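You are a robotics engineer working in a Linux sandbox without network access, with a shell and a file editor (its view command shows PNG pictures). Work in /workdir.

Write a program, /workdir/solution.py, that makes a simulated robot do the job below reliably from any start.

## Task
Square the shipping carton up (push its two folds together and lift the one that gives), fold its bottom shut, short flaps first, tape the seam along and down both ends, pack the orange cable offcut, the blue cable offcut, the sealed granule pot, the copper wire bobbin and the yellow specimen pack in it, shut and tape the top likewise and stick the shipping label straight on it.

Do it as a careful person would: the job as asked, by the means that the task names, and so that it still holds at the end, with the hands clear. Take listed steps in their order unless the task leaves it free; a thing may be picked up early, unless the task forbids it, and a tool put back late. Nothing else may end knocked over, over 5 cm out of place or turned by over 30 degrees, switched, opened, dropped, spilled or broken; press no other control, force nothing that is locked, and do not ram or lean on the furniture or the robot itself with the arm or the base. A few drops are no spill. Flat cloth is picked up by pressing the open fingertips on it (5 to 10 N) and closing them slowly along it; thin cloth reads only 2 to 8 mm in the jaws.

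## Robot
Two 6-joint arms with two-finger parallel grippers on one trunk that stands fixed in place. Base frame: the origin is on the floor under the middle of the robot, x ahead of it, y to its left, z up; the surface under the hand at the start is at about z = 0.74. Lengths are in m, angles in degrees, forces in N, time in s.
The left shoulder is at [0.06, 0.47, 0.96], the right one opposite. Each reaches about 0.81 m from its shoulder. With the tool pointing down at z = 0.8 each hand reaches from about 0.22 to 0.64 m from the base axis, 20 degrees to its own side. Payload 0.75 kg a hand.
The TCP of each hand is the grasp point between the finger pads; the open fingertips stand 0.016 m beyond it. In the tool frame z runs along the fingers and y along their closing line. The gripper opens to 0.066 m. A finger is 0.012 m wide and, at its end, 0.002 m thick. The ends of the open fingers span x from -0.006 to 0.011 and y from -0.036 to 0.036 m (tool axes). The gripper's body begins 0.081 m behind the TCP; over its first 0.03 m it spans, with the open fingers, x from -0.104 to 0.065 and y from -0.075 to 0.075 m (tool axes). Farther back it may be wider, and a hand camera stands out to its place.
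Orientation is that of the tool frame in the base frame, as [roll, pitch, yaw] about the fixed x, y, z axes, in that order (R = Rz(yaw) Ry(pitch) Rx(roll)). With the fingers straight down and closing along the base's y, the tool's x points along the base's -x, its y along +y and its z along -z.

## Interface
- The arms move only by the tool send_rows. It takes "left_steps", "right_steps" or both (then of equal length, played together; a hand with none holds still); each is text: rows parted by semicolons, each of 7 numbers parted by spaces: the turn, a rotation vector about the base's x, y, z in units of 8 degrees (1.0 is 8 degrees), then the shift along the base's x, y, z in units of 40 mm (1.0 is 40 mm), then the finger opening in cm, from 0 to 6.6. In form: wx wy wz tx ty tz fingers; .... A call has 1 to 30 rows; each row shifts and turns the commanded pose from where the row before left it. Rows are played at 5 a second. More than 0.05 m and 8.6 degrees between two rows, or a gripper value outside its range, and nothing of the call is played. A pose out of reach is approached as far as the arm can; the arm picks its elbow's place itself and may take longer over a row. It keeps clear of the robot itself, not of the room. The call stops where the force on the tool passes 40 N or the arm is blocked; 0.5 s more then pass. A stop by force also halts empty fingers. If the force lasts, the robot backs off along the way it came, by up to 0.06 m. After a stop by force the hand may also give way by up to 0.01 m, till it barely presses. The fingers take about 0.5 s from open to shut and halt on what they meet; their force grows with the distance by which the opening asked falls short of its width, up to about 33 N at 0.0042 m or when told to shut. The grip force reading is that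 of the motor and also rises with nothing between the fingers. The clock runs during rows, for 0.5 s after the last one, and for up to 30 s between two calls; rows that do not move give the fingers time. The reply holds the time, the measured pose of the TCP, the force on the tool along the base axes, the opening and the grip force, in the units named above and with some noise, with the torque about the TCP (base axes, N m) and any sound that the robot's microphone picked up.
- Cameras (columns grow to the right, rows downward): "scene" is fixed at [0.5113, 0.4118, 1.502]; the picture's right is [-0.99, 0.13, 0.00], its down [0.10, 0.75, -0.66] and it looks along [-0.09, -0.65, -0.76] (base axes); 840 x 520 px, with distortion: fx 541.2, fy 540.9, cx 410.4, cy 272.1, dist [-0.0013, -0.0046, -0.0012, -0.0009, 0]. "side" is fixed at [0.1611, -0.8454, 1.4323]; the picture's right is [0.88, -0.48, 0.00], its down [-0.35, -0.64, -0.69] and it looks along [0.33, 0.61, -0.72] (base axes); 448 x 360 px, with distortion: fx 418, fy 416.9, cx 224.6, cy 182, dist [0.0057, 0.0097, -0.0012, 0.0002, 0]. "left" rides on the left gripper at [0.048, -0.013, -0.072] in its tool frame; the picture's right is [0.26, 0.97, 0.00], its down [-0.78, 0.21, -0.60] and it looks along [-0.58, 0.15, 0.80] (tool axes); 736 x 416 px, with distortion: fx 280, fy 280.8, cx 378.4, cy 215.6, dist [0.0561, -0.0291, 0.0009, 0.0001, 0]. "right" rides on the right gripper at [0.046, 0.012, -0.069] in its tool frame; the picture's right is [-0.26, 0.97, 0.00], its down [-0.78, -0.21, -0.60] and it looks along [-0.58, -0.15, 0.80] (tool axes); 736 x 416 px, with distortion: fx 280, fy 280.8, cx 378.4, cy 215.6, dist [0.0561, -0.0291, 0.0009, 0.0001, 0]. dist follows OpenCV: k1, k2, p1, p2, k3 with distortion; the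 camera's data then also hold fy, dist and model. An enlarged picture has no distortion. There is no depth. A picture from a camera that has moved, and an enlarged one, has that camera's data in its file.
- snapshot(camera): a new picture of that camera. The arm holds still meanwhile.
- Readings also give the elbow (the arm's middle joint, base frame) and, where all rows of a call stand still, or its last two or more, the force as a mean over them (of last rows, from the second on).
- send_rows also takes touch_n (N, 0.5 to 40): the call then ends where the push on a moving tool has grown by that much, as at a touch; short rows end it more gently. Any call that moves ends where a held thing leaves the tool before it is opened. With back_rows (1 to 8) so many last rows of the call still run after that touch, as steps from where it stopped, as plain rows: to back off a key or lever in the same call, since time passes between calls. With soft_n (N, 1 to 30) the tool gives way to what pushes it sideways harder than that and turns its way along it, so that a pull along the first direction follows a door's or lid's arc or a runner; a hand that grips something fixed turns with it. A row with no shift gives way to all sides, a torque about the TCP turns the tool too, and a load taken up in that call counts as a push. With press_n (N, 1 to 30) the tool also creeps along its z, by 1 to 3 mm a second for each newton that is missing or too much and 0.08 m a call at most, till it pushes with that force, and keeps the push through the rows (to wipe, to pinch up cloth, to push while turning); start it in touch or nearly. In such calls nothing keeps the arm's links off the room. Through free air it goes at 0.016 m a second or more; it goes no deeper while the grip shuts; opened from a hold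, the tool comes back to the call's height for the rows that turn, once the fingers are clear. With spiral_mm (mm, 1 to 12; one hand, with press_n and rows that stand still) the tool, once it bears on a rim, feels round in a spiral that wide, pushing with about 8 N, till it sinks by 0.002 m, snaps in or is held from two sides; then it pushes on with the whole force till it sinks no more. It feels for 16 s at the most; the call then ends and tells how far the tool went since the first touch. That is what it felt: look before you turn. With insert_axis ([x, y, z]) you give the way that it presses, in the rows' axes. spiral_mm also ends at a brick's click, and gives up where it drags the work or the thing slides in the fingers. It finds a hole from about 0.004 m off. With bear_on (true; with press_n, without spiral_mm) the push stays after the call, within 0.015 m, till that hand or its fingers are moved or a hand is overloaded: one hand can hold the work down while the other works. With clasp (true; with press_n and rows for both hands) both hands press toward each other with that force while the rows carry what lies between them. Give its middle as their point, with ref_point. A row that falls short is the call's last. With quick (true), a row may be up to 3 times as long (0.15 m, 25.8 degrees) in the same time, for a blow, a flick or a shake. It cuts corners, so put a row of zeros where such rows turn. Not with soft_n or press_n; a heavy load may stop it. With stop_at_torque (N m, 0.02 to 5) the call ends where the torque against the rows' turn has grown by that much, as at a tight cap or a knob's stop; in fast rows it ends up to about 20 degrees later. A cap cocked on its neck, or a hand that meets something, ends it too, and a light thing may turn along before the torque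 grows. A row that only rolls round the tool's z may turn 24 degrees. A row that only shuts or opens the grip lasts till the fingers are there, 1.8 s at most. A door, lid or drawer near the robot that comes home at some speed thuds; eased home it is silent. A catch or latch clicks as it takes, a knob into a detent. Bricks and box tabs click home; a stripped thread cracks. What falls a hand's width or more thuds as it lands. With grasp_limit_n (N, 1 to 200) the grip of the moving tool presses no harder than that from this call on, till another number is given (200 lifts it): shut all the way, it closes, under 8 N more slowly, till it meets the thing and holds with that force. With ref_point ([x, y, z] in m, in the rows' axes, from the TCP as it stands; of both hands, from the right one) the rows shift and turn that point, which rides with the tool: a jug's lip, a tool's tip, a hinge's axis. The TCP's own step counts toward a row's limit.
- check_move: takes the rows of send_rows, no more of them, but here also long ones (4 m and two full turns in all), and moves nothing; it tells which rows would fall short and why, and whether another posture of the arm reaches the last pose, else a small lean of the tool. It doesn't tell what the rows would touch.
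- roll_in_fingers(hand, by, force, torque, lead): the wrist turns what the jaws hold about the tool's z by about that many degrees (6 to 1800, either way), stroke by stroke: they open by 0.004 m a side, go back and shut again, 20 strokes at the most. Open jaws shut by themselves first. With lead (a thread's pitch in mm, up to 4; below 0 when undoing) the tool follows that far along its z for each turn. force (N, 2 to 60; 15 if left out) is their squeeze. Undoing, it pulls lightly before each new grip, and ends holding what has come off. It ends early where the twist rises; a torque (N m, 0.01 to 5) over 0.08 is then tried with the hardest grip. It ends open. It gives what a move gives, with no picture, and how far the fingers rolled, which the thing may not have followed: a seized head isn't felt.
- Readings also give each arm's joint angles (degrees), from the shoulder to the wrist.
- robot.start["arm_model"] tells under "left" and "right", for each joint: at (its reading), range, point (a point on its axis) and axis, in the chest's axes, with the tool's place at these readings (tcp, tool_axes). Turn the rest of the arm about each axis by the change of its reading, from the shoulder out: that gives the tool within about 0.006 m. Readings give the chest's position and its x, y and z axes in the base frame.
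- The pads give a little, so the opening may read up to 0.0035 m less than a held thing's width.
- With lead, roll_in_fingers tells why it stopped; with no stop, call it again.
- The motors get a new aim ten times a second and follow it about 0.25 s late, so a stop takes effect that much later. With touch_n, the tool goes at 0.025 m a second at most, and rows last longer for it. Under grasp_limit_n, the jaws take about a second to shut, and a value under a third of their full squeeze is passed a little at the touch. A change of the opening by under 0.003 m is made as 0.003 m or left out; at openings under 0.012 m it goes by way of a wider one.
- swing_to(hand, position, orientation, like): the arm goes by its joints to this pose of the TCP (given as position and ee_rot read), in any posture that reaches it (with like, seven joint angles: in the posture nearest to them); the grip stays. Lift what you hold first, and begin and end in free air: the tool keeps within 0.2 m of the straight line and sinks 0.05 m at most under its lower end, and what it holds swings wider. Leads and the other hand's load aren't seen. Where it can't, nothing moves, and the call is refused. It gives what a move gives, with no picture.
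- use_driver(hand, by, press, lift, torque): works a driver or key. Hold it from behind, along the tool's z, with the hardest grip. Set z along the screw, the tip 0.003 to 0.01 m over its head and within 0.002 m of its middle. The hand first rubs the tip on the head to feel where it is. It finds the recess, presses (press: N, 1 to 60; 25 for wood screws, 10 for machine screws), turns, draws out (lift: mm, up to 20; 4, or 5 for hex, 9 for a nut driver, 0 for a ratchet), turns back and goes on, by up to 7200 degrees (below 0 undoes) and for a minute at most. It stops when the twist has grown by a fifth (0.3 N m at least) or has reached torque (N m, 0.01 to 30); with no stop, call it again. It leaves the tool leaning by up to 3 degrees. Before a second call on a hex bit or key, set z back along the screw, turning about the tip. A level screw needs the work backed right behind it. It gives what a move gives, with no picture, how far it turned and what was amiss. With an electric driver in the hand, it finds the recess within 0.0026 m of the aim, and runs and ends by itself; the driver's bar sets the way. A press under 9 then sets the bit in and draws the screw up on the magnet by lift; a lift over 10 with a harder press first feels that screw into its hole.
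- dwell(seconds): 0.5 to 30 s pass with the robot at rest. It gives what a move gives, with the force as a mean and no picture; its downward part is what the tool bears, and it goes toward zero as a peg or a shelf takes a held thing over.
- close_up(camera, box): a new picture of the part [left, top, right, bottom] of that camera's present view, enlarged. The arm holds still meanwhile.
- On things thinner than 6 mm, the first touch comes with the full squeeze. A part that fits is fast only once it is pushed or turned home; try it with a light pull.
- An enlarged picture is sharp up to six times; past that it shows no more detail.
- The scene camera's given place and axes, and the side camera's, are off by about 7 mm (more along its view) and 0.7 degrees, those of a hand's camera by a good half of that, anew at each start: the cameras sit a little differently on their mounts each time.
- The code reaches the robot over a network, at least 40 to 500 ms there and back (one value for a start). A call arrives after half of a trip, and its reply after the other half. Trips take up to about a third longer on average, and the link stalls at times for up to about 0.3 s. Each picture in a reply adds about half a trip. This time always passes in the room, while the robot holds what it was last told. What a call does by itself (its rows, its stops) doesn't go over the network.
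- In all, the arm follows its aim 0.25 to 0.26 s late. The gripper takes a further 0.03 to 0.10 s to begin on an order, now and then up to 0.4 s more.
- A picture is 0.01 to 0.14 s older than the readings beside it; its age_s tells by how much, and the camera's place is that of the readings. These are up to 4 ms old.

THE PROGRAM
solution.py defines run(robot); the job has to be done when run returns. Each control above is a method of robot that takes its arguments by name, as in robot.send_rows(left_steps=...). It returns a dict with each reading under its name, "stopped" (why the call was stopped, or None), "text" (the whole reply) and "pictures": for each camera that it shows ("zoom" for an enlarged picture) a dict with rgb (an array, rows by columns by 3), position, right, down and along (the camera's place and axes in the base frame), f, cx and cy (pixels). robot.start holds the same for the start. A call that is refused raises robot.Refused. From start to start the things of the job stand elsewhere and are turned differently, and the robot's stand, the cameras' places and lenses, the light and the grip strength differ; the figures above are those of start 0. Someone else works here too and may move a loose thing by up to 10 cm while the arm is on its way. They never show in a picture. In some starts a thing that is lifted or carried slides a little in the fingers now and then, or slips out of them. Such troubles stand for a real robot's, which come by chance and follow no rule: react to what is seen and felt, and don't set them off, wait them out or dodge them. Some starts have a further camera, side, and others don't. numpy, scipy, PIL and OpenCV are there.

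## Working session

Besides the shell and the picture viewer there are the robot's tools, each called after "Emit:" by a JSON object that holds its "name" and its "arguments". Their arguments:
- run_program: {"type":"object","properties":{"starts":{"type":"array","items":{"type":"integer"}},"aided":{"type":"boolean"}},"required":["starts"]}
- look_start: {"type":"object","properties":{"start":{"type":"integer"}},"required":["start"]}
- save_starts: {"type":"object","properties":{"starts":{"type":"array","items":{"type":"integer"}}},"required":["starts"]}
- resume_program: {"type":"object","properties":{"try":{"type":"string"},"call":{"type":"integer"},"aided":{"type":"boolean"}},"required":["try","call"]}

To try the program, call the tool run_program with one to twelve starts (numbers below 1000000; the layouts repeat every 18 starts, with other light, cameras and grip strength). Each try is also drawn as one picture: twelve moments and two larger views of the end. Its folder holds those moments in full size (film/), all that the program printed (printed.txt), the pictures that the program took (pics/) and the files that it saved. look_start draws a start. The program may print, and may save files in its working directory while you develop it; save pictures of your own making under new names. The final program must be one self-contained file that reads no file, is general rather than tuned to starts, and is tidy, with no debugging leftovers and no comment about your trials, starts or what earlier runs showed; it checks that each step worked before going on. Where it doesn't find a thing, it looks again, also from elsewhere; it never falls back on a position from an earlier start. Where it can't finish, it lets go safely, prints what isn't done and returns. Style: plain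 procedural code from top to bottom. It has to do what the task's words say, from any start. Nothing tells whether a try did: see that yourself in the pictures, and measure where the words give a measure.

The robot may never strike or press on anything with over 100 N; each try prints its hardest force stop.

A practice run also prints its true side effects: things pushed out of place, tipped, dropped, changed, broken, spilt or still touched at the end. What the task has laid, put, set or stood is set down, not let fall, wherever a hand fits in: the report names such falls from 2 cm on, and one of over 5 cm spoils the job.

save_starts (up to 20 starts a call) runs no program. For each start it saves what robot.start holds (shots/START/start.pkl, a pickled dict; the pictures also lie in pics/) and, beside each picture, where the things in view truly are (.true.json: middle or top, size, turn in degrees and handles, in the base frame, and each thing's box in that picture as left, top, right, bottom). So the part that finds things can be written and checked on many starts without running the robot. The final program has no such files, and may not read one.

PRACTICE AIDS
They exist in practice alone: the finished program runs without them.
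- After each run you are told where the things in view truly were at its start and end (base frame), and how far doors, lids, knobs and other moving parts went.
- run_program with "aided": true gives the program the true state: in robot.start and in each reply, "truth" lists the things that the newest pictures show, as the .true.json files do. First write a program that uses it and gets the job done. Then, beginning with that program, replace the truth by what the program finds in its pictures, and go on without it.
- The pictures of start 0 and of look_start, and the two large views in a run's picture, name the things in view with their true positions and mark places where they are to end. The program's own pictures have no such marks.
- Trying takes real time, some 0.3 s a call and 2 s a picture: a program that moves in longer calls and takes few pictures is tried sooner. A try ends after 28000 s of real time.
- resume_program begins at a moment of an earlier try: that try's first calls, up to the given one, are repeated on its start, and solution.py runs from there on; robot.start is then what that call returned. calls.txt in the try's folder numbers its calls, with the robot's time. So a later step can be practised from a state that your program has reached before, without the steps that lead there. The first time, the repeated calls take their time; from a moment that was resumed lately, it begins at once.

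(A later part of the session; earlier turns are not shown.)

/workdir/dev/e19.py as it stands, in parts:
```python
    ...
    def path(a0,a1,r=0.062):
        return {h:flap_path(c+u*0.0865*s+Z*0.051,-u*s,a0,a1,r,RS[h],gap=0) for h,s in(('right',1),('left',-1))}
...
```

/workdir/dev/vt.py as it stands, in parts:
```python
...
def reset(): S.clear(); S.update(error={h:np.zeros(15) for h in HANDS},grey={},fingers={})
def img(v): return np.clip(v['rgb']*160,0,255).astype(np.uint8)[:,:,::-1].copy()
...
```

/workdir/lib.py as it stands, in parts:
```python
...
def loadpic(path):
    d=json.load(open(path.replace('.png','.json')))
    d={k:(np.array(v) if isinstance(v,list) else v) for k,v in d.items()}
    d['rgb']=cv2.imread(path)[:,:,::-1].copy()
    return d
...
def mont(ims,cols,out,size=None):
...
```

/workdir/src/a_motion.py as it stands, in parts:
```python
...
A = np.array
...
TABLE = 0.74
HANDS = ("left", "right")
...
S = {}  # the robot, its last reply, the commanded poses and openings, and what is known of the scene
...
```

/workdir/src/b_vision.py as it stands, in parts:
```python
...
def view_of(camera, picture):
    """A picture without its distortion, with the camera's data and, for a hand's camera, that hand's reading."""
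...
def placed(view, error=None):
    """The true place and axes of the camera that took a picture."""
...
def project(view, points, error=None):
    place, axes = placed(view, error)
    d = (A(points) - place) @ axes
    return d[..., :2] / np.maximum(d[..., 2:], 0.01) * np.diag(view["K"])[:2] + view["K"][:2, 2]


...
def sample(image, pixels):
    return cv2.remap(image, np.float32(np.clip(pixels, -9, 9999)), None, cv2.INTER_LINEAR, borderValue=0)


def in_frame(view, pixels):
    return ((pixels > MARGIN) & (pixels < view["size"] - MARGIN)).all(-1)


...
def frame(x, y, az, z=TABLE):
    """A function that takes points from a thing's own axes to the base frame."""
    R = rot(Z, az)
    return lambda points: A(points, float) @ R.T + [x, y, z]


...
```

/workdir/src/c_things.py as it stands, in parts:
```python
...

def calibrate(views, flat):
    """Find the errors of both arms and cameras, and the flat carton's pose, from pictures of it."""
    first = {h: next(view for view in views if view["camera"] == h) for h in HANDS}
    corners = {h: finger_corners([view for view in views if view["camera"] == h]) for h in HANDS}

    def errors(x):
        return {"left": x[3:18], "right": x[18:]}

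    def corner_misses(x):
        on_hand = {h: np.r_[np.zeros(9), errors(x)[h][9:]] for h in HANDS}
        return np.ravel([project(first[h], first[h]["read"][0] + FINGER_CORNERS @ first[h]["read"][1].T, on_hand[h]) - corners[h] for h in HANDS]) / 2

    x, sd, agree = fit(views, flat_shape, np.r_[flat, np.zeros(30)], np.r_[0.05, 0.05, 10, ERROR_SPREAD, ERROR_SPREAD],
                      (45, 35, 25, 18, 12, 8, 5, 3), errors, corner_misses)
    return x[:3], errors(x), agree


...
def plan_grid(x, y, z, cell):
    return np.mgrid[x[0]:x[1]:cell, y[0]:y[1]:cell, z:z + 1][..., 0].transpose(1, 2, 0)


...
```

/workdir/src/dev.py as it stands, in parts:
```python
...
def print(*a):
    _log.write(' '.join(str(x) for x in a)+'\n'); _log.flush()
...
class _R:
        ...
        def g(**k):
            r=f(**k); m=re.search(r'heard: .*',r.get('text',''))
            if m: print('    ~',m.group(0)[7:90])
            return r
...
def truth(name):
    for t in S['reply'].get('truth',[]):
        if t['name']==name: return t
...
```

Emit:
{"name": "run_program", "arguments": {"starts": [18,19,25,27,28,31], "aided": true}}

```text
start 18: the program ran to its end; ended at 122 s after 57 calls; force stops 0; side effects: none; picture: runs/045_start18/film.png
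truly, at the start (base frame, m): shipping carton middle [0.481, -0.288, 0.742], turned -113.0 degrees; orange cable offcut middle [0.377, -0.091, 0.754], turned 2.0 degrees; shipping carton inside top [0.44, -0.271, 0.828], turned -113.0 degrees; blue cable offcut middle [0.392, -0.041, 0.752], turned 3.0 degrees; sealed granule pot middle [0.384, 0.129, 0.76], turned 117.0 degrees; copper wire bobbin middle [0.349, 0.033, 0.758], turned -153.0 degrees; yellow specimen pack middle [0.56, 0.094, 0.754], turned -129.0 degrees; shipping label middle [0.56, -0.05, 0.815], turned -90.0 degrees; shipping carton front bottom flap middle [0.395, -0.252, 0.742], turned to 0.0 degrees (shut 90.0, open 0.0); shipping carton left bottom flap middle [0.412, -0.221, 0.749], turned to 0.0 degrees (shut 90.0, open 0.0); shipping carton back bottom flap middle [0.329, -0.409, 0.752], turned to 0.0 degrees (shut 90.0, open 0.0); shipping carton left wall middle [0.495, -0.256, 0.749], turned to 2.0 degrees (shut 90.0, open 0.0); shipping carton back wall middle [0.415, -0.445, 0.752], turned to 178.0 degrees (shut 90.0, open 0.0); shipping carton right bottom flap middle [0.319, -0.442, 0.745], turned to -0.0 degrees (shut 90.0, open 0.0); shipping carton right wall middle [0.402, -0.477, 0.745], turned to 2.0 degrees (shut 90.0, open 0.0); shipping carton front top flap middle [0.568, -0.325, 0.742], turned to 0.0 degrees (shut 90.0, open 0.0)
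truly, at the end (base frame, m): shipping carton middle [0.486, -0.287, 0.742], turned -112.0 degrees; orange cable offcut middle [0.377, -0.091, 0.754], turned 2.0 degrees; shipping carton inside top [0.445, -0.27, 0.828], turned -112.0 degrees; blue cable offcut middle [0.392, -0.041, 0.752], turned 3.0 degrees; sealed granule pot middle [0.384, 0.129, 0.76], turned 117.0 degrees; copper wire bobbin middle [0.349, 0.033, 0.758], turned -153.0 degrees; yellow specimen pack middle [0.56, 0.094, 0.754], turned -129.0 degrees; shipping label middle [0.56, -0.05, 0.815], turned -90.0 degrees; shipping carton back wall middle [0.422, -0.445, 0.752], turned to 178.0 degrees (shut 90.0, open 0.0); shipping carton left wall middle [0.499, -0.254, 0.749], turned to 2.0 degrees (shut 90.0, open 0.0); shipping carton back bottom flap middle [0.335, -0.41, 0.752], turned to 0.0 degrees (shut 90.0, open 0.0); shipping carton back top flap middle [0.51, -0.48, 0.752], turned to 0.0 degrees (shut 90.0, open 0.0); shipping carton right wall middle [0.409, -0.477, 0.745], turned to 2.0 degrees (shut 90.0, open 0.0); shipping carton front bottom flap middle [0.399, -0.252, 0.742], turned to 0.1 degrees (shut 90.0, open 0.0); shipping carton front top flap middle [0.573, -0.322, 0.742], turned to 0.0 degrees (shut 90.0, open 0.0); shipping carton left bottom flap middle [0.416, -0.221, 0.749], turned to 0.0 degrees (shut 90.0, open 0.0)
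truly, parts that move: shipping carton front bottom flap turns from 90 (shut) to 0 (open) degrees: 0 at the start, 0 to 0.1 on the way, 0.1 at the end; shipping carton left bottom flap turns from 90 (shut) to 0 (open) degrees: 0 at the start, 0 to 0 on the way, 0 at the end; shipping carton back bottom flap turns from 90 (shut) to 0 (open) degrees: 0 at the start, 0 to 0 on the way, 0 at the end; shipping carton left wall turns from 90 (shut) to 0 (open) degrees: 2 at the start, 2 to 2 on the way, 2 at the end; shipping carton back wall turns from 90 (shut) to 0 (open) degrees: 178 at the start, 178 to 178 on the way, 178 at the end; shipping carton right bottom flap turns from 90 (shut) to 0 (open) degrees: -0 at the start, -0 to -0 on the way, -0 at the end; shipping carton right wall turns from 90 (shut) to 0 (open) degrees: 2 at the start, 2 to 2 on the way, 2 at the end; shipping carton front top flap turns from 90 (shut) to 0 (open) degrees: 0 at the start, 0 to 0 on the way, 0 at the end

start 19: the program ran to its end; ended at 114 s after 57 calls; force stops 0; side effects: none; picture: runs/045_start19/film.png
truly, at the start (base frame, m): shipping carton middle [0.389, -0.181, 0.742], turned -105.0 degrees; orange cable offcut middle [0.298, 0.011, 0.754], turned 7.0 degrees; shipping carton inside top [0.346, -0.169, 0.828], turned -105.0 degrees; blue cable offcut middle [0.325, 0.07, 0.752], turned 0.0 degrees; sealed granule pot middle [0.375, 0.131, 0.76], turned -124.0 degrees; copper wire bobbin middle [0.285, 0.27, 0.758], turned 134.0 degrees; yellow specimen pack middle [0.433, 0.266, 0.754], turned -154.0 degrees; shipping label middle [0.55, 0.076, 0.815], turned -113.0 degrees; shipping carton left bottom flap middle [0.312, -0.123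, 0.749], turned to 0.0 degrees (shut 90.0, open 0.0); shipping carton front bottom flap middle [0.298, -0.156, 0.742], turned to 0.0 degrees (shut 90.0, open 0.0); shipping carton left wall middle [0.398, -0.147, 0.749], turned to 2.0 degrees (shut 90.0, open 0.0); shipping carton left top flap middle [0.485, -0.171, 0.749], turned to 0.0 degrees (shut 90.0, open 0.0); shipping carton front top flap middle [0.479, -0.206, 0.742], turned to 0.0 degrees (shut 90.0, open 0.0); shipping carton back bottom flap middle [0.253, -0.32, 0.752], turned to 0.0 degrees (shut 90.0, open 0.0); shipping carton back wall middle [0.344, -0.345, 0.752], turned to 178.0 degrees (shut 90.0, open 0.0); shipping carton right wall middle [0.334, -0.379, 0.745], turned to 2.0 degrees (shut 90.0, open 0.0)
truly, at the end (base frame, m): shipping carton middle [0.392, -0.179, 0.742], turned -105.0 degrees; orange cable offcut middle [0.298, 0.011, 0.754], turned 7.0 degrees; shipping carton inside top [0.349, -0.168, 0.828], turned -105.0 degrees; blue cable offcut middle [0.325, 0.07, 0.752], turned 0.0 degrees; sealed granule pot middle [0.375, 0.131, 0.76], turned -124.0 degrees; copper wire bobbin middle [0.285, 0.27, 0.758], turned 134.0 degrees; yellow specimen pack middle [0.433, 0.266, 0.754], turned -154.0 degrees; shipping label middle [0.55, 0.076, 0.815], turned -113.0 degrees; shipping carton back wall middle [0.348, -0.343, 0.752], turned to 178.0 degrees (shut 90.0, open 0.0); shipping carton left wall middle [0.401, -0.145, 0.749], turned to 2.0 degrees (shut 90.0, open 0.0); shipping carton back top flap middle [0.439, -0.368, 0.752], turned to 0.0 degrees (shut 90.0, open 0.0); shipping carton back bottom flap middle [0.258, -0.319, 0.752], turned to 0.0 degrees (shut 90.0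, open 0.0); shipping carton front top flap middle [0.483, -0.204, 0.742], turned to 0.1 degrees (shut 90.0, open 0.0); shipping carton right wall middle [0.339, -0.377, 0.745], turned to 2.0 degrees (shut 90.0, open 0.0); shipping carton front bottom flap middle [0.302, -0.155, 0.742], turned to 0.1 degrees (shut 90.0, open 0.0); shipping carton left top flap middle [0.488, -0.169, 0.749], turned to 0.0 degrees (shut 90.0, open 0.0)
truly, parts that move: shipping carton left bottom flap turns from 90 (shut) to 0 (open) degrees: 0 at the start, 0 to 0 on the way, 0 at the end; shipping carton front bottom flap turns from 90 (shut) to 0 (open) degrees: 0 at the start, 0 to 0.1 on the way, 0.1 at the end; shipping carton left wall turns from 90 (shut) to 0 (open) degrees: 2 at the start, 2 to 2 on the way, 2 at the end; shipping carton left top flap turns from 90 (shut) to 0 (open) degrees: 0 at the start, 0 to 0 on the way, 0 at the end; shipping carton front top flap turns from 90 (shut) to 0 (open) degrees: 0 at the start, 0 to 0.1 on the way, 0.1 at the end; shipping carton back bottom flap turns from 90 (shut) to 0 (open) degrees: 0 at the start, 0 to 0 on the way, 0 at the end; shipping carton back wall turns from 90 (shut) to 0 (open) degrees: 178 at the start, 178 to 178 on the way, 178 at the end; shipping carton right wall turns from 90 (shut) to 0 (open) degrees: 2 at the start, 2 to 2 on the way, 2 at the end

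start 25: the program ran to its end; ended at 144 s after 60 calls; force stops 0; side effects: none; picture: runs/045_start25/film.png
truly, at the start (base frame, m): shipping carton middle [0.439, -0.29, 0.742], turned -89.0 degrees; orange cable offcut middle [0.369, 0.113, 0.754], turned -89.0 degrees; shipping carton inside top [0.395, -0.291, 0.828], turned -89.0 degrees; blue cable offcut middle [0.449, -0.012, 0.752], turned -10.0 degrees; sealed granule pot middle [0.495, 0.064, 0.76], turned 109.0 degrees; copper wire bobbin middle [0.409, -0.092, 0.758], turned 73.0 degrees; yellow specimen pack middle [0.644, 0.076, 0.754], turned 4.0 degrees; shipping label middle [0.599, -0.072, 0.815], turned -92.0 degrees; spindle tube middle [0.55, 0.7, 0.788], turned -90.0 degrees; drum stave middle [0.511, 0.783, 0.792], turned 180.0 degrees; shipping carton left bottom flap middle [0.349, -0.256, 0.749], turned to 0.0 degrees (shut 90.0, open 0.0); drum stave middle [0.553, 0.783, 0.792], turned 180.0 degrees; shipping carton front bottom flap middle [0.345, -0.291, 0.742], turned to 0.0 degrees (shut 90.0, open 0.0); shipping carton left wall middle [0.439, -0.255, 0.749], turned to 2.0 degrees (shut 90.0, open 0.0); drum stave middle [0.595, 0.783, 0.792], turned 180.0 degrees; shipping carton left top flap middle [0.529, -0.254, 0.749], turned to 0.0 degrees (shut 90.0, open 0.0)
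truly, at the end (base frame, m): orange cable offcut middle [0.369, 0.113, 0.754], turned -89.0 degrees; shipping carton inside top [0.397, -0.289, 0.828], turned -90.0 degrees; blue cable offcut middle [0.449, -0.012, 0.752], turned -10.0 degrees; sealed granule pot middle [0.495, 0.064, 0.76], turned 109.0 degrees; copper wire bobbin middle [0.409, -0.092, 0.758], turned 73.0 degrees; yellow specimen pack middle [0.644, 0.076, 0.754], turned 4.0 degrees; shipping label middle [0.599, -0.072, 0.815], turned -92.0 degrees; shipping carton back wall middle [0.442, -0.459, 0.752], turned to 178.0 degrees (shut 90.0, open 0.0); shipping carton back top flap middle [0.535, -0.459, 0.752], turned to 0.0 degrees (shut 90.0, open 0.0); shipping carton left wall middle [0.441, -0.254, 0.749], turned to 2.0 degrees (shut 90.0, open 0.0); shipping carton back bottom flap middle [0.348, -0.459, 0.752], turned to 0.0 degrees (shut 90.0, open 0.0); shipping carton front top flap middle [0.535, -0.289, 0.742], turned to 0.0 degrees (shut 90.0, open 0.0); shipping carton front bottom flap middle [0.347, -0.29, 0.742], turned to 0.1 degrees (shut 90.0, open 0.0); shipping carton left top flap middle [0.531, -0.254, 0.749], turned to 0.0 degrees (shut 90.0, open 0.0); shipping carton left bottom flap middle [0.351, -0.254, 0.749], turned to 0.0 degrees (shut 90.0, open 0.0); red tape gun middle [0.529, -0.717, 0.769], turned 21.0 degrees
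truly, parts that move: shipping carton left bottom flap turns from 90 (shut) to 0 (open) degrees: 0 at the start, 0 to 0 on the way, 0 at the end; shipping carton front bottom flap turns from 90 (shut) to 0 (open) degrees: 0 at the start, 0 to 0.1 on the way, 0.1 at the end; shipping carton left wall turns from 90 (shut) to 0 (open) degrees: 2 at the start, 2 to 2 on the way, 2 at the end; shipping carton left top flap turns from 90 (shut) to 0 (open) degrees: 0 at the start, 0 to 0 on the way, 0 at the end; shipping carton back bottom flap turns from 90 (shut) to 0 (open) degrees: 0 at the start, 0 to 0 on the way, 0 at the end; shipping carton back wall turns from 90 (shut) to 0 (open) degrees: 178 at the start, 178 to 178 on the way, 178 at the end; shipping carton back top flap turns from 90 (shut) to 0 (open) degrees: 0 at the start, 0 to 0 on the way, 0 at the end; shipping carton front top flap turns from 90 (shut) to 0 (open) degrees: 0 at the start, 0 to 0 on the way, 0 at the end

start 27: the program ran to its end; ended at 123 s after 57 calls; force stops 0; side effects: none; picture: runs/045_start27/film.png
truly, at the start (base frame, m): shipping carton middle [0.42, -0.266, 0.742], turned -82.0 degrees; orange cable offcut middle [0.316, -0.094, 0.754], turned 11.0 degrees; shipping carton inside top [0.376, -0.272, 0.828], turned -82.0 degrees; blue cable offcut middle [0.381, 0.009, 0.752], turned -168.0 degrees; sealed granule pot middle [0.254, 0.07, 0.76], turned 144.0 degrees; copper wire bobbin middle [0.339, 0.16, 0.758], turned -112.0 degrees; yellow specimen pack middle [0.46, 0.145, 0.754], turned -30.0 degrees; shipping label middle [0.531, -0.001, 0.815], turned -116.0 degrees; shipping carton left bottom flap middle [0.326, -0.243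, 0.749], turned to 0.0 degrees (shut 90.0, open 0.0); shipping carton front bottom flap middle [0.327, -0.279, 0.742], turned to 0.0 degrees (shut 90.0, open 0.0); shipping carton left wall middle [0.416, -0.231, 0.749], turned to 2.0 degrees (shut 90.0, open 0.0); shipping carton left top flap middle [0.505, -0.219, 0.749], turned to 0.0 degrees (shut 90.0, open 0.0); shipping carton front top flap middle [0.513, -0.254, 0.742], turned to 0.0 degrees (shut 90.0, open 0.0); shipping carton back bottom flap middle [0.35, -0.447, 0.752], turned to 0.0 degrees (shut 90.0, open 0.0); shipping carton back wall middle [0.443, -0.435, 0.752], turned to 178.0 degrees (shut 90.0, open 0.0); shipping carton right bottom flap middle [0.358, -0.481, 0.745], turned to -0.0 degrees (shut 90.0, open 0.0)
truly, at the end (base frame, m): shipping carton middle [0.423, -0.265, 0.742], turned -83.0 degrees; orange cable offcut middle [0.316, -0.094, 0.754], turned 11.0 degrees; shipping carton inside top [0.379, -0.271, 0.828], turned -83.0 degrees; blue cable offcut middle [0.381, 0.009, 0.752], turned -168.0 degrees; sealed granule pot middle [0.254, 0.07, 0.76], turned 144.0 degrees; copper wire bobbin middle [0.339, 0.16, 0.758], turned -112.0 degrees; yellow specimen pack middle [0.46, 0.145, 0.754], turned -30.0 degrees; shipping label middle [0.531, -0.001, 0.815], turned -116.0 degrees; shipping carton back wall middle [0.444, -0.434, 0.752], turned to 178.0 degrees (shut 90.0, open 0.0); shipping carton back bottom flap middle [0.351, -0.446, 0.752], turned to 0.0 degrees (shut 90.0, open 0.0); shipping carton left wall middle [0.419, -0.231, 0.749], turned to 2.0 degrees (shut 90.0, open 0.0); shipping carton back top flap middle [0.537, -0.422, 0.752], turned to 0.0 degrees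 (shut 90.0, open 0.0); shipping carton right wall middle [0.449, -0.469, 0.745], turned to 2.0 degrees (shut 90.0, open 0.0); shipping carton front bottom flap middle [0.33, -0.277, 0.742], turned to 0.1 degrees (shut 90.0, open 0.0); shipping carton front top flap middle [0.516, -0.254, 0.742], turned to 0.0 degrees (shut 90.0, open 0.0); shipping carton left bottom flap middle [0.33, -0.242, 0.749], turned to 0.0 degrees (shut 90.0, open 0.0)
truly, parts that move: shipping carton left bottom flap turns from 90 (shut) to 0 (open) degrees: 0 at the start, 0 to 0 on the way, 0 at the end; shipping carton front bottom flap turns from 90 (shut) to 0 (open) degrees: 0 at the start, 0 to 0.1 on the way, 0.1 at the end; shipping carton left wall turns from 90 (shut) to 0 (open) degrees: 2 at the start, 2 to 2 on the way, 2 at the end; shipping carton left top flap turns from 90 (shut) to 0 (open) degrees: 0 at the start, 0 to 0 on the way, 0 at the end; shipping carton front top flap turns from 90 (shut) to 0 (open) degrees: 0 at the start, 0 to 0 on the way, 0 at the end; shipping carton back bottom flap turns from 90 (shut) to 0 (open) degrees: 0 at the start, 0 to 0 on the way, 0 at the end; shipping carton back wall turns from 90 (shut) to 0 (open) degrees: 178 at the start, 178 to 178 on the way, 178 at the end; shipping carton right bottom flap turns from 90 (shut) to 0 (open) degrees: -0 at the start, -0 to -0 on the way, -0 at the end

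start 28: the program ran to its end; ended at 111 s after 56 calls; force stops 0; side effects: none; picture: runs/045_start28/film.png
truly, at the start (base frame, m): shipping carton middle [0.279, -0.11, 0.742], turned -70.0 degrees; orange cable offcut middle [0.301, 0.115, 0.754], turned -6.0 degrees; shipping carton inside top [0.237, -0.125, 0.828], turned -70.0 degrees; blue cable offcut middle [0.282, 0.196, 0.752], turned -2.0 degrees; sealed granule pot middle [0.409, 0.287, 0.76], turned -14.0 degrees; copper wire bobbin middle [0.368, 0.366, 0.758], turned 136.0 degrees; yellow specimen pack middle [0.59, 0.231, 0.754], turned 167.0 degrees; shipping label middle [0.436, 0.139, 0.815], turned -85.0 degrees; shipping carton left top flap middle [0.351, -0.046, 0.749], turned to 0.0 degrees (shut 90.0, open 0.0); shipping carton front top flap middle [0.367, -0.078, 0.742], turned to 0.0 degrees (shut 90.0, open 0.0); shipping carton left wall middle [0.267, -0.077, 0.749], turned to 2.0 degrees (shut 90.0, open 0.0); label feeder middle [0.462, 0.142, 0.777], turned -85.0 degrees; shipping carton left bottom flap middle [0.183, -0.108, 0.749], turned to 0.0 degrees (shut 90.0, open 0.0); shipping carton back top flap middle [0.426, -0.237, 0.752], turned to 0.0 degrees (shut 90.0, open 0.0); shipping carton front bottom flap middle [0.191, -0.142, 0.742], turned to 0.0 degrees (shut 90.0, open 0.0); shipping carton back wall middle [0.337, -0.269, 0.752], turned to 178.0 degrees (shut 90.0, open 0.0)
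truly, at the end (base frame, m): orange cable offcut middle [0.301, 0.115, 0.754], turned -6.0 degrees; shipping carton inside top [0.238, -0.123, 0.828], turned -70.0 degrees; blue cable offcut middle [0.282, 0.196, 0.752], turned -2.0 degrees; sealed granule pot middle [0.409, 0.287, 0.76], turned -14.0 degrees; copper wire bobbin middle [0.368, 0.366, 0.758], turned 136.0 degrees; yellow specimen pack middle [0.59, 0.231, 0.754], turned 167.0 degrees; shipping label middle [0.436, 0.139, 0.815], turned -85.0 degrees; shipping carton back wall middle [0.338, -0.268, 0.752], turned to 178.0 degrees (shut 90.0, open 0.0); shipping carton left wall middle [0.269, -0.075, 0.749], turned to 2.0 degrees (shut 90.0, open 0.0); shipping carton back top flap middle [0.426, -0.236, 0.752], turned to 0.0 degrees (shut 90.0, open 0.0); shipping carton right wall middle [0.35, -0.301, 0.745], turned to 2.0 degrees (shut 90.0, open 0.0); shipping carton back bottom flap middle [0.249, -0.3, 0.752], turned to 0.0 degrees (shut 90.0, open 0.0); shipping carton front top flap middle [0.369, -0.076, 0.742], turned to 0.0 degrees (shut 90.0, open 0.0); shipping carton front bottom flap middle [0.192, -0.14, 0.742], turned to 0.1 degrees (shut 90.0, open 0.0); shipping carton left top flap middle [0.353, -0.045, 0.749], turned to 0.0 degrees (shut 90.0, open 0.0); shipping carton left bottom flap middle [0.184, -0.105, 0.749], turned to 0.0 degrees (shut 90.0, open 0.0)
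truly, parts that move: shipping carton left top flap turns from 90 (shut) to 0 (open) degrees: 0 at the start, 0 to 0 on the way, 0 at the end; shipping carton front top flap turns from 90 (shut) to 0 (open) degrees: 0 at the start, 0 to 0 on the way, 0 at the end; shipping carton left wall turns from 90 (shut) to 0 (open) degrees: 2 at the start, 2 to 2 on the way, 2 at the end; shipping carton left bottom flap turns from 90 (shut) to 0 (open) degrees: 0 at the start, 0 to 0 on the way, 0 at the end; shipping carton back top flap turns from 90 (shut) to 0 (open) degrees: 0 at the start, 0 to 0 on the way, 0 at the end; shipping carton front bottom flap turns from 90 (shut) to 0 (open) degrees: 0 at the start, 0 to 0.1 on the way, 0.1 at the end; shipping carton back wall turns from 90 (shut) to 0 (open) degrees: 178 at the start, 178 to 178 on the way, 178 at the end; shipping carton right bottom flap turns from 90 (shut) to 0 (open) degrees: -0 at the start, -0 to -0 on the way, -0 at the end

start 31: the program ran to its end; ended at 122 s after 58 calls; force stops 1, the hardest at 41 N; side effects: none; picture: runs/045_start31/film.png
truly, at the start (base frame, m): shipping carton middle [0.252, -0.233, 0.742], turned -84.0 degrees; orange cable offcut middle [0.283, -0.049, 0.754], turned 163.0 degrees; shipping carton inside top [0.208, -0.237, 0.828], turned -84.0 degrees; blue cable offcut middle [0.274, 0.023, 0.752], turned -3.0 degrees; sealed granule pot middle [0.345, 0.084, 0.76], turned -93.0 degrees; copper wire bobbin middle [0.372, 0.156, 0.758], turned 124.0 degrees; yellow specimen pack middle [0.521, 0.168, 0.754], turned 126.0 degrees; shipping label middle [0.481, 0.005, 0.815], turned -105.0 degrees; label feeder middle [0.506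, -0.001, 0.777], turned -105.0 degrees; shipping carton back top flap middle [0.362, -0.393, 0.752], turned to 0.0 degrees (shut 90.0, open 0.0); shipping carton back wall middle [0.269, -0.402, 0.752], turned to 178.0 degrees (shut 90.0, open 0.0); shipping carton right top flap middle [0.362, -0.428, 0.745], turned to -0.0 degrees (shut 90.0, open 0.0); shipping carton right wall middle [0.272, -0.437, 0.745], turned to 2.0 degrees (shut 90.0, open 0.0); shipping carton front top flap middle [0.346, -0.224, 0.742], turned to 0.0 degrees (shut 90.0, open 0.0); shipping carton left top flap middle [0.338, -0.189, 0.749], turned to 0.0 degrees (shut 90.0, open 0.0); leaflet middle [0.601, -0.331, 0.873], turned -88.0 degrees
truly, at the end (base frame, m): orange cable offcut middle [0.283, -0.049, 0.754], turned 163.0 degrees; shipping carton inside top [0.209, -0.236, 0.828], turned -85.0 degrees; blue cable offcut middle [0.274, 0.023, 0.752], turned -3.0 degrees; sealed granule pot middle [0.345, 0.084, 0.76], turned -93.0 degrees; copper wire bobbin middle [0.372, 0.156, 0.758], turned 124.0 degrees; yellow specimen pack middle [0.521, 0.168, 0.754], turned 126.0 degrees; shipping label middle [0.481, 0.005, 0.815], turned -105.0 degrees; shipping carton back wall middle [0.269, -0.402, 0.752], turned to 178.0 degrees (shut 90.0, open 0.0); shipping carton left wall middle [0.25, -0.197, 0.749], turned to 2.0 degrees (shut 90.0, open 0.0); shipping carton back top flap middle [0.362, -0.393, 0.752], turned to 0.0 degrees (shut 90.0, open 0.0); shipping carton back bottom flap middle [0.175, -0.41, 0.752], turned to 0.0 degrees (shut 90.0, open 0.0); shipping carton right wall middle [0.272, -0.437, 0.745], turned to 2.0 degrees (shut 90.0, open 0.0); shipping carton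 front top flap middle [0.347, -0.224, 0.742], turned to 0.1 degrees (shut 90.0, open 0.0); shipping carton front bottom flap middle [0.16, -0.241, 0.742], turned to 0.1 degrees (shut 90.0, open 0.0); shipping carton left top flap middle [0.34, -0.189, 0.749], turned to 0.0 degrees (shut 90.0, open 0.0); shipping carton left bottom flap middle [0.161, -0.206, 0.749], turned to 0.0 degrees (shut 90.0, open 0.0)
truly, parts that move: shipping carton back top flap turns from 90 (shut) to 0 (open) degrees: 0 at the start, 0 to 0 on the way, 0 at the end; shipping carton back wall turns from 90 (shut) to 0 (open) degrees: 178 at the start, 178 to 178 on the way, 178 at the end; shipping carton right top flap turns from 90 (shut) to 0 (open) degrees: -0 at the start, -0 to -0 on the way, -0 at the end; shipping carton right wall turns from 90 (shut) to 0 (open) degrees: 2 at the start, 2 to 2 on the way, 2 at the end; shipping carton front top flap turns from 90 (shut) to 0 (open) degrees: 0 at the start, 0 to 0.1 on the way, 0.1 at the end; shipping carton left top flap turns from 90 (shut) to 0 (open) degrees: 0 at the start, 0 to 0 on the way, 0 at the end; shipping carton right bottom flap turns from 90 (shut) to 0 (open) degrees: -0 at the start, -0 to -0 on the way, -0 at the end; shipping carton back bottom flap turns from 90 (shut) to 0 (open) degrees: 0 at the start, 0 to 0 on the way, 0 at the end
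```

```bash
cd /workdir && cat runs/045*/log.txt; cat >> dev/vt.py <<'E'
def loadrun(d,tags=None):
    """views of a run, with the calibration they had (or the last one)"""
    reset(); d=glob.glob('/workdir/runs/'+d+'*')[0]; L=pickle.load(open(d+'/looks.pkl','rb')); V=[]
    fs=sorted([f for f in glob.glob(d+'/pics/*.png') if '/000' not in f and 'zoom' not in f],key=lambda s:int(os.path.basename(s).split('_')[0]))
    js=[(f,json.load(open(f[:-4]+'.json'))['position']) for f in fs]
    for l in L:
        k=[i for i,(f,p) in enumerate(js) if f.endswith(l['camera']+'.png') and np.abs(A(p)-l['at']).max()<2e-4]
        if not k: continue
        f=js.pop(k[0])[0]; S['reply']=l['reply']; S['grey'].update(l['grey']); S['error']=l['error']
        if tags and not any(t in l['tag'] for t in tags): continue
        v=view_of(l['camera'],lib.loadpic(f)); v.update(tag=l['tag'],truth={t['name']:t for t in l['reply'].get('truth',[])},extra=l['extra'],file=f,reply=l['reply']); V.append(v)
    for h in HANDS:
        s=[v['bright'] for v in V if v['camera']==h and v['tag']=='survey']
        if s and 'finger_mask' in globals(): S['fingers'][h]=finger_mask([v for v in V if v['camera']==h and v['tag']=='survey'])
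    return V
E
cat > /tmp/t.py <<'E'
exec(open('/workdir/dev/vt.py').read())
V=loadrun('045_start31'); lib.mont([img(v) for v in V[:12]+V[-9:-1]],4,'/tmp/a.png',(420,238))
E
python3 /tmp/t.py
```

```text
flat 24 -4 8.0 0.52 -> 6 3 0.6 99 98 99 97 92 99 70 99 81 99 97 97
[117.1] on flat r tip(453 -364 752) e(0 -1 0) eR(0 0 0) F(-2 -2 4) gap65.9
   T -112 by 10 C(486 -287 742) yaw-112 tilt0 W=2
flat -15 19 -6.0 0.59 -> 5 8 0.3 95 99 92 97 98 99 88 99 92 95 94 85
[109.7] on flat r tip(372 -254 754) e(0 1 0) eR(0 0 0) F(-1 0 5) gap66.0
   T -104 by 10 C(392 -179 742) yaw-105 tilt0 W=2
flat 8 5 -1.0 0.77 -> -5 2 -0.4 99 99 97 98 94 98 82 99 98 99 95 91
  STOP left hand out of reach, approached as far as the arm can: row 25 (row 25: joint 6 at its end (1 is at the shoulder); short by 0.005 m and 5.0 degrees)
[139.0] on flat r tip(436 -373 752) e(0 0 0) eR(0 0 0) F(-3 0 4) gap66.0
   T -89 by -10 C(441 -289 742) yaw-90 tilt0 W=2
flat -8 34 1.0 0.58 -> 0 -1 -0.7 99 98 94 88 91 98 98 98 85 97 97 93
[118.4] on flat r tip(430 -354 754) e(-2 -3 0) eR(0 0 0) F(1 0 1) gap66.0
   T -82 by -10 C(423 -265 742) yaw-83 tilt0 W=2
flat -4 0 -2.0 0.73 -> -3 -1 -0.3 99 97 97 90 89 76 0 99 91 99 77 99
[106.4] on flat r tip(306 -191 755) e(0 0 0) eR(0 0 0) F(0 -2 4) gap65.5
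   T -70 by -10 W=2
flat 1 2 -6.0 0.66 -> 4 1 -0.8 99 97 99 98 82 95 0 92 94 93 73 99
[116.9] on flat r tip(263 -316 754) e(-2 1 0) eR(0 0 0) F(-1 0 4) gap65.7
  STOP stopped in row 5 (right hand): F passed its limit at 41 N (the readings are from after the stop); the commanded pose is now the measured one
   T -84 by -10 W=2
```

View /tmp/a.png

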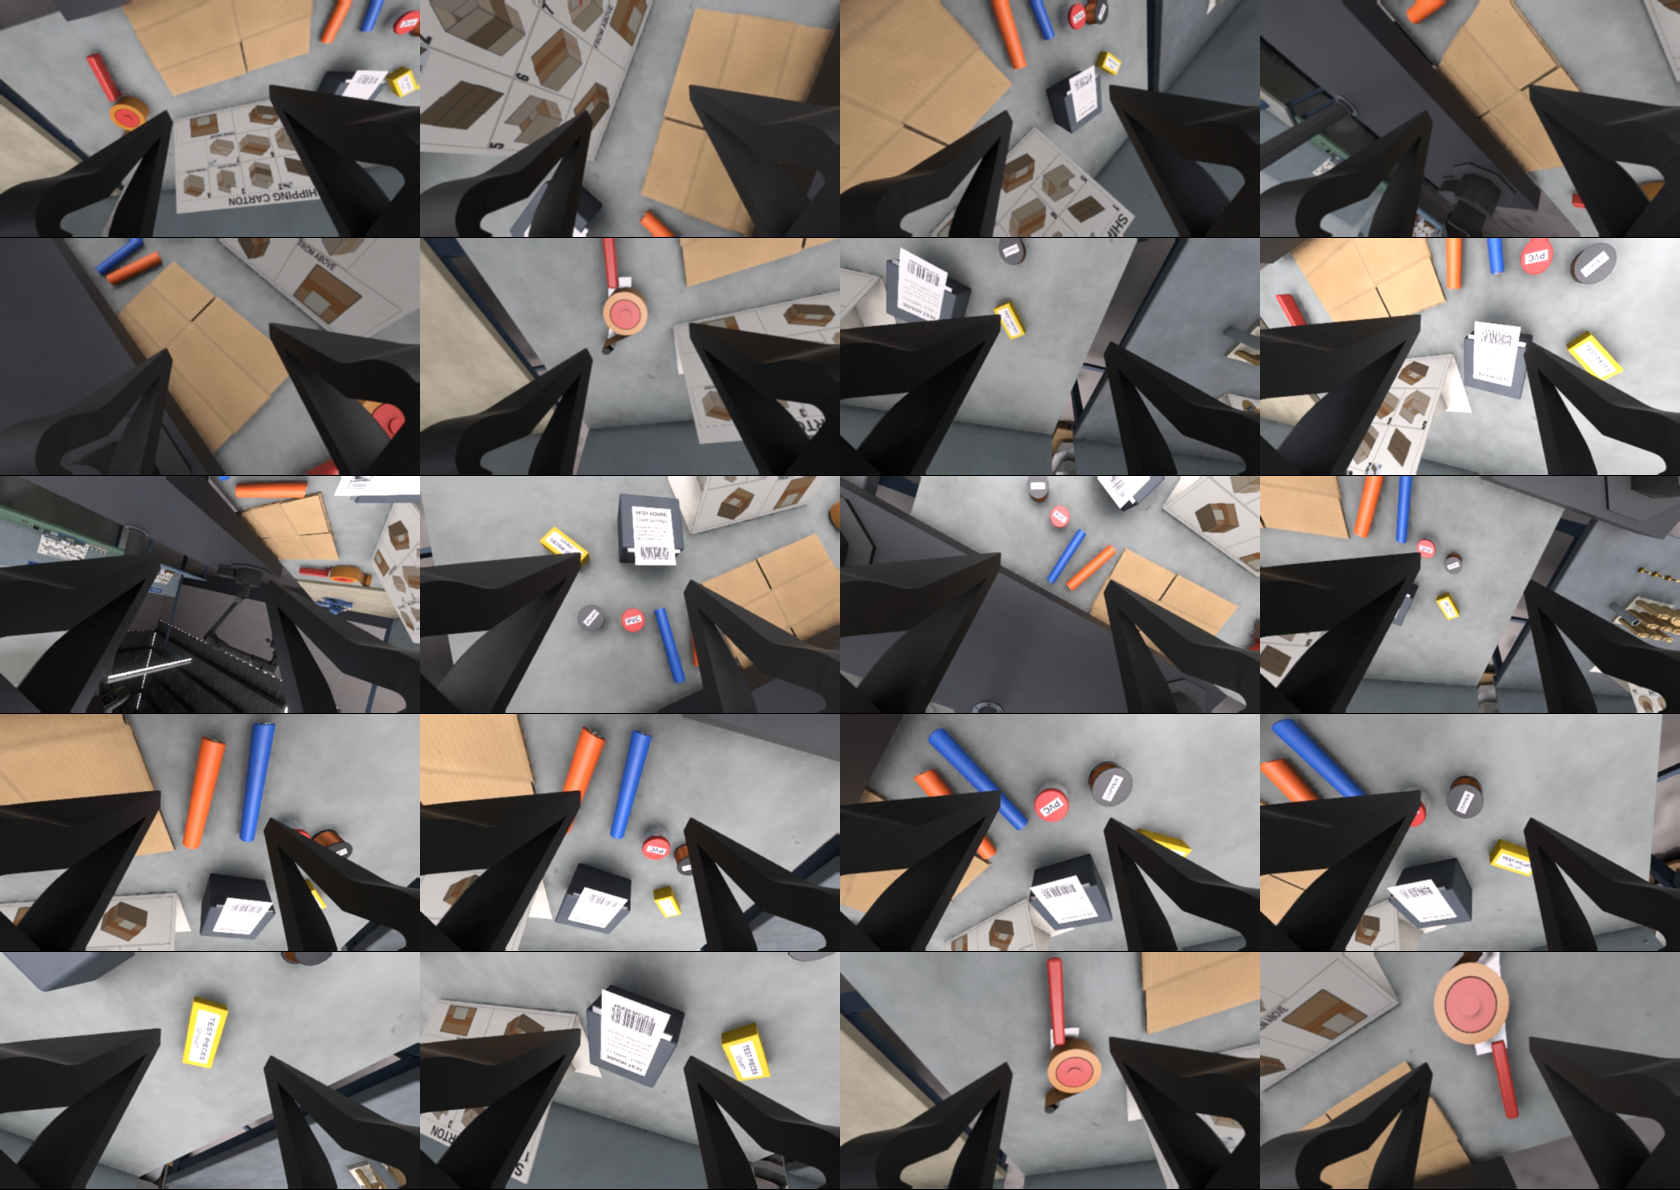

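```bash
cd /workdir && python3 - <<'E'
s=open('src/c_things.py').read()
s=s.replace('''def calibrate(views, flat):''','''def finger_mask(views):
    """The pixels that a hand's open fingers hide."""
    dark = np.uint8(np.sort([view["bright"] for view in views], 0)[-2] < 0.5)
    return np.float32(cv2.dilate(cv2.morphologyEx(dark, cv2.MORPH_OPEN, np.ones((3, 3))), np.ones((9, 9))))


def calibrate(views, flat):''')
open('src/c_things.py','w').write(s)
E
cat > /tmp/t.py <<'E'
exec(open('/workdir/dev/vt.py').read())
ims=[]
for s in(18,19,25,27,28,31):
    V=loadrun('045_start%d'%s); g=plan_grid((0.12,0.82),(-0.9,0.55),TABLE,0.0025); acc=[]
    for v in V[:12]:
        px=project(v,g); seen=in_frame(v,px)&(sample(S['fingers'][v['camera']],px)<0.5)&((g-placed(v)[0])@placed(v)[1][:,2]>0.05); c=sample(v['rgb'],px)
        t=seen&(sample(v['strength'],px)<0.1)&(c[...,1]>0.5)&(g[...,0]>0.3)&(g[...,0]<0.55); c=c/np.median(c[t][:,1]); c[~seen]=np.nan; acc.append(c)
    m=np.nan_to_num(np.nanmedian(acc,0)); im=np.clip(m*160,0,255).astype(np.uint8)[::-1,::-1,::-1].copy()
    for x in np.arange(0.2,0.8,0.1): cv2.line(im,(0,int((0.82-x)/0.0025)),(12,int((0.82-x)/0.0025)),(0,255,255),1)
    for y in np.arange(-0.8,0.55,0.1): cv2.line(im,(int((0.55-y)/0.0025),0),(int((0.55-y)/0.0025),12),(0,255,255) if abs(y)>.01 else (0,0,255),1)
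    ims.append(im)
ims+=[np.uint8(S['fingers'][h][...,None]*[200,200,200]) for h in HANDS]
lib.mont(ims,2,'/tmp/a.png',(725,350))
E
python3 /tmp/t.py 2>/dev/null
```

```text
(no output)
```

View /tmp/a.png

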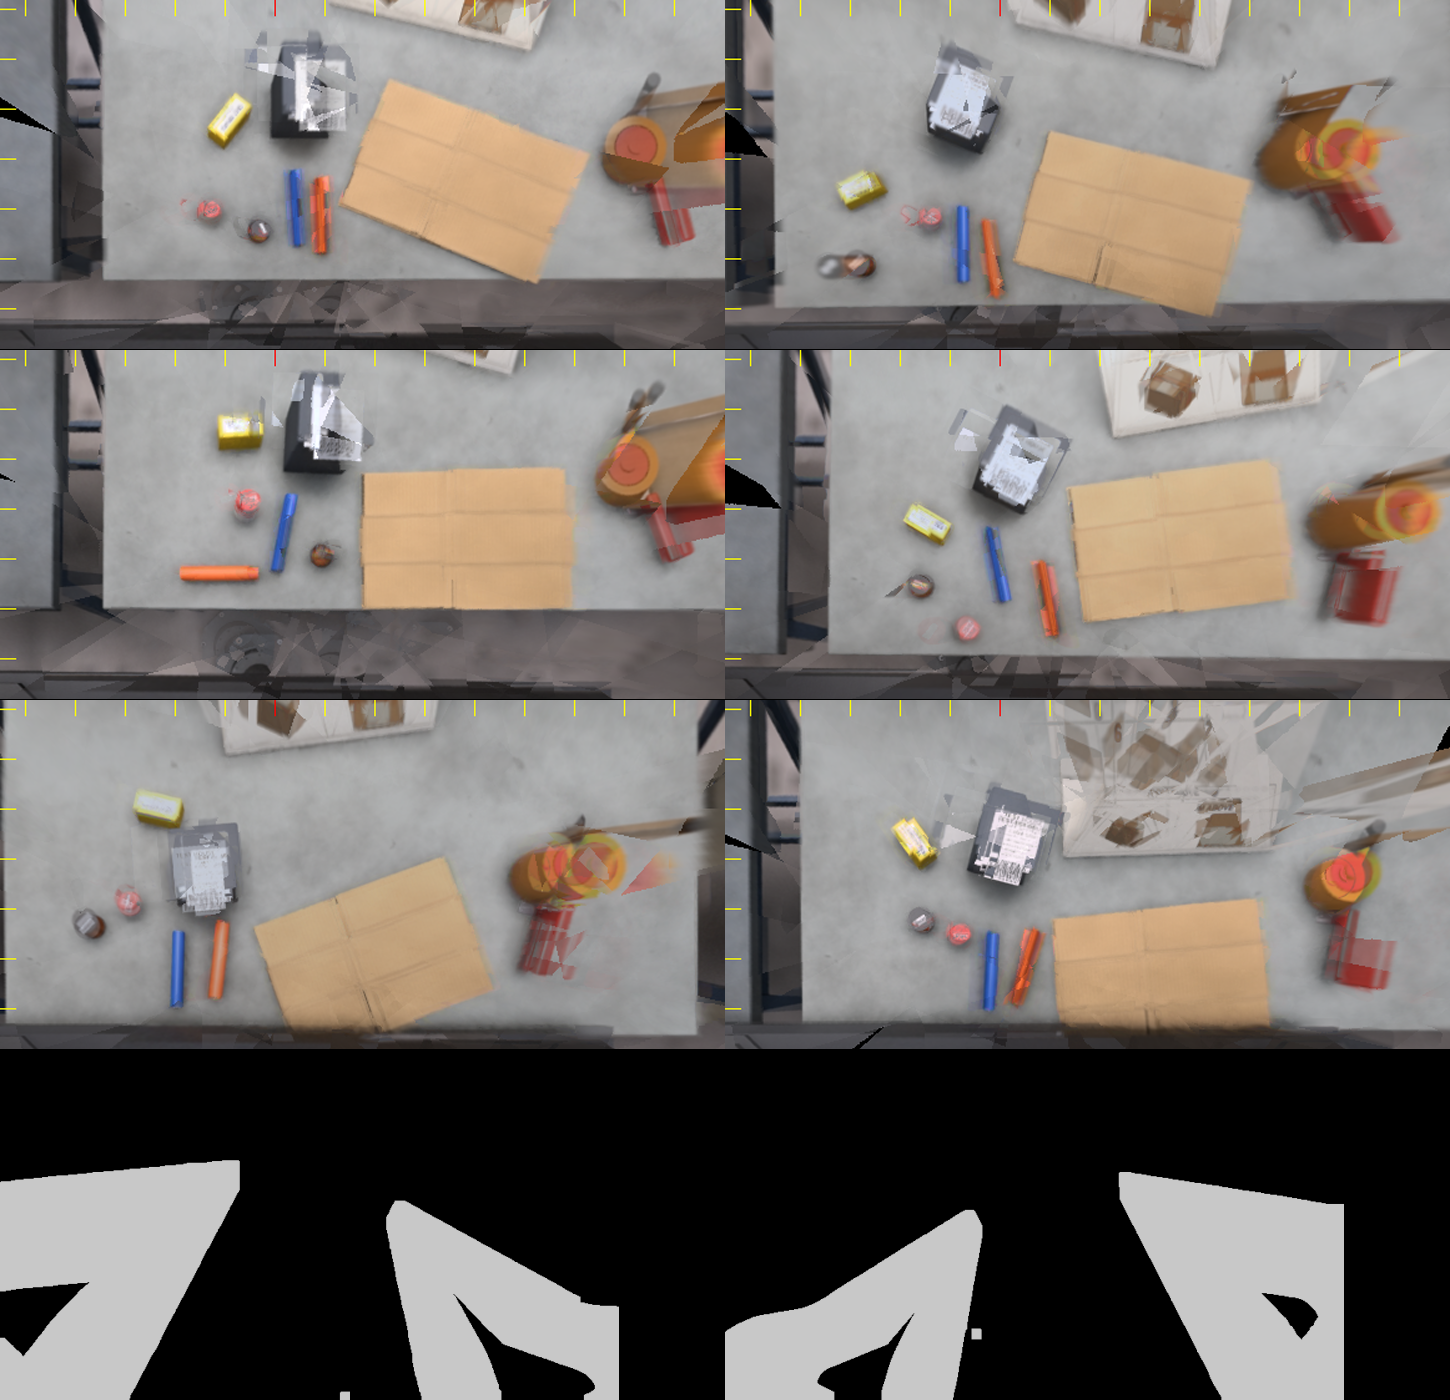

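```bash
cd /workdir && cat > /tmp/t.py <<'E'
exec(open('/workdir/dev/vt.py').read())
def rect(v,c,az,z,x0,x1,y0,y1,res=0.0005):
    g=np.stack(np.meshgrid(np.arange(x0,x1,res),np.arange(y1,y0,-res)),-1); P=frame(c[0],c[1],az,z)(np.concatenate([g,0*g[...,:1]],-1))
    im=cv2.remap(img(v),np.float32(project(v,P)),None,cv2.INTER_CUBIC)
    for x in np.arange(np.ceil(x0/.02)*.02,x1,.02):
        for y in np.arange(np.ceil(y0/.02)*.02,y1,.02): cv2.circle(im,(int((x-x0)/res),int((y1-y)/res)),3 if abs(x)+abs(y)<1e-6 else 1,(0,255,0),-1)
    return im
V=loadrun('045_start31'); T=pickle.load(open('/workdir/runs/045_start31/truth.pkl','rb')); g=T['red tape gun']; print(g); print(T['label feeder'],T['shipping label'],T['leaflet'])
G=[v for v in V if v['tag']=='gun']; L=[v for v in V if 'label' in v['tag']][0]; l=T['shipping label']
ims=[rect(G[0],g['handles'][0],g['yaw'],0.78,-.08,.27,-.08,.1),rect(G[1],g['handles'][0],g['yaw'],0.78,-.08,.27,-.08,.1),rect(G[0],g['handles'][0],g['yaw'],0.795,-.08,.27,-.08,.1),rect(G[1],g['handles'][0],g['yaw'],0.795,-.08,.27,-.08,.1),
 rect(L,l['centre'],l['yaw']+90,0.815,-.1,.12,-.08,.08,0.0004),rect(V[9],l['centre'],l['yaw']+90,0.815,-.1,.12,-.08,.08,0.0004)]
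lib.mont(ims,2,'/tmp/a.png',(700,380))
E
python3 /tmp/t.py
```

```text
{'name': 'red tape gun', 'centre': [0.403, -0.664, 0.769], 'size': [0.307, 0.125, 0.058], 'yaw': -11.0, 'tilt': 0, 'foot_top_z': [0.74, 0.798], 'handles': [[0.308, -0.663, 0.769]]}
{'name': 'label feeder', 'centre': [0.506, -0.001, 0.777], 'size': [0.12, 0.118, 0.075], 'yaw': -105.0, 'tilt': 0, 'foot_top_z': [0.74, 0.815]} {'name': 'shipping label', 'centre': [0.481, 0.005, 0.815], 'size': [0.076, 0.114, 0.0], 'yaw': -105.0, 'tilt': 0, 'foot_top_z': [0.814, 0.816]} {'name': 'leaflet', 'centre': [0.601, -0.331, 0.873], 'size': [0.42, 0.193, 0.265], 'yaw': -88.0, 'tilt': 0, 'foot_top_z': [0.74, 1.005]}
```

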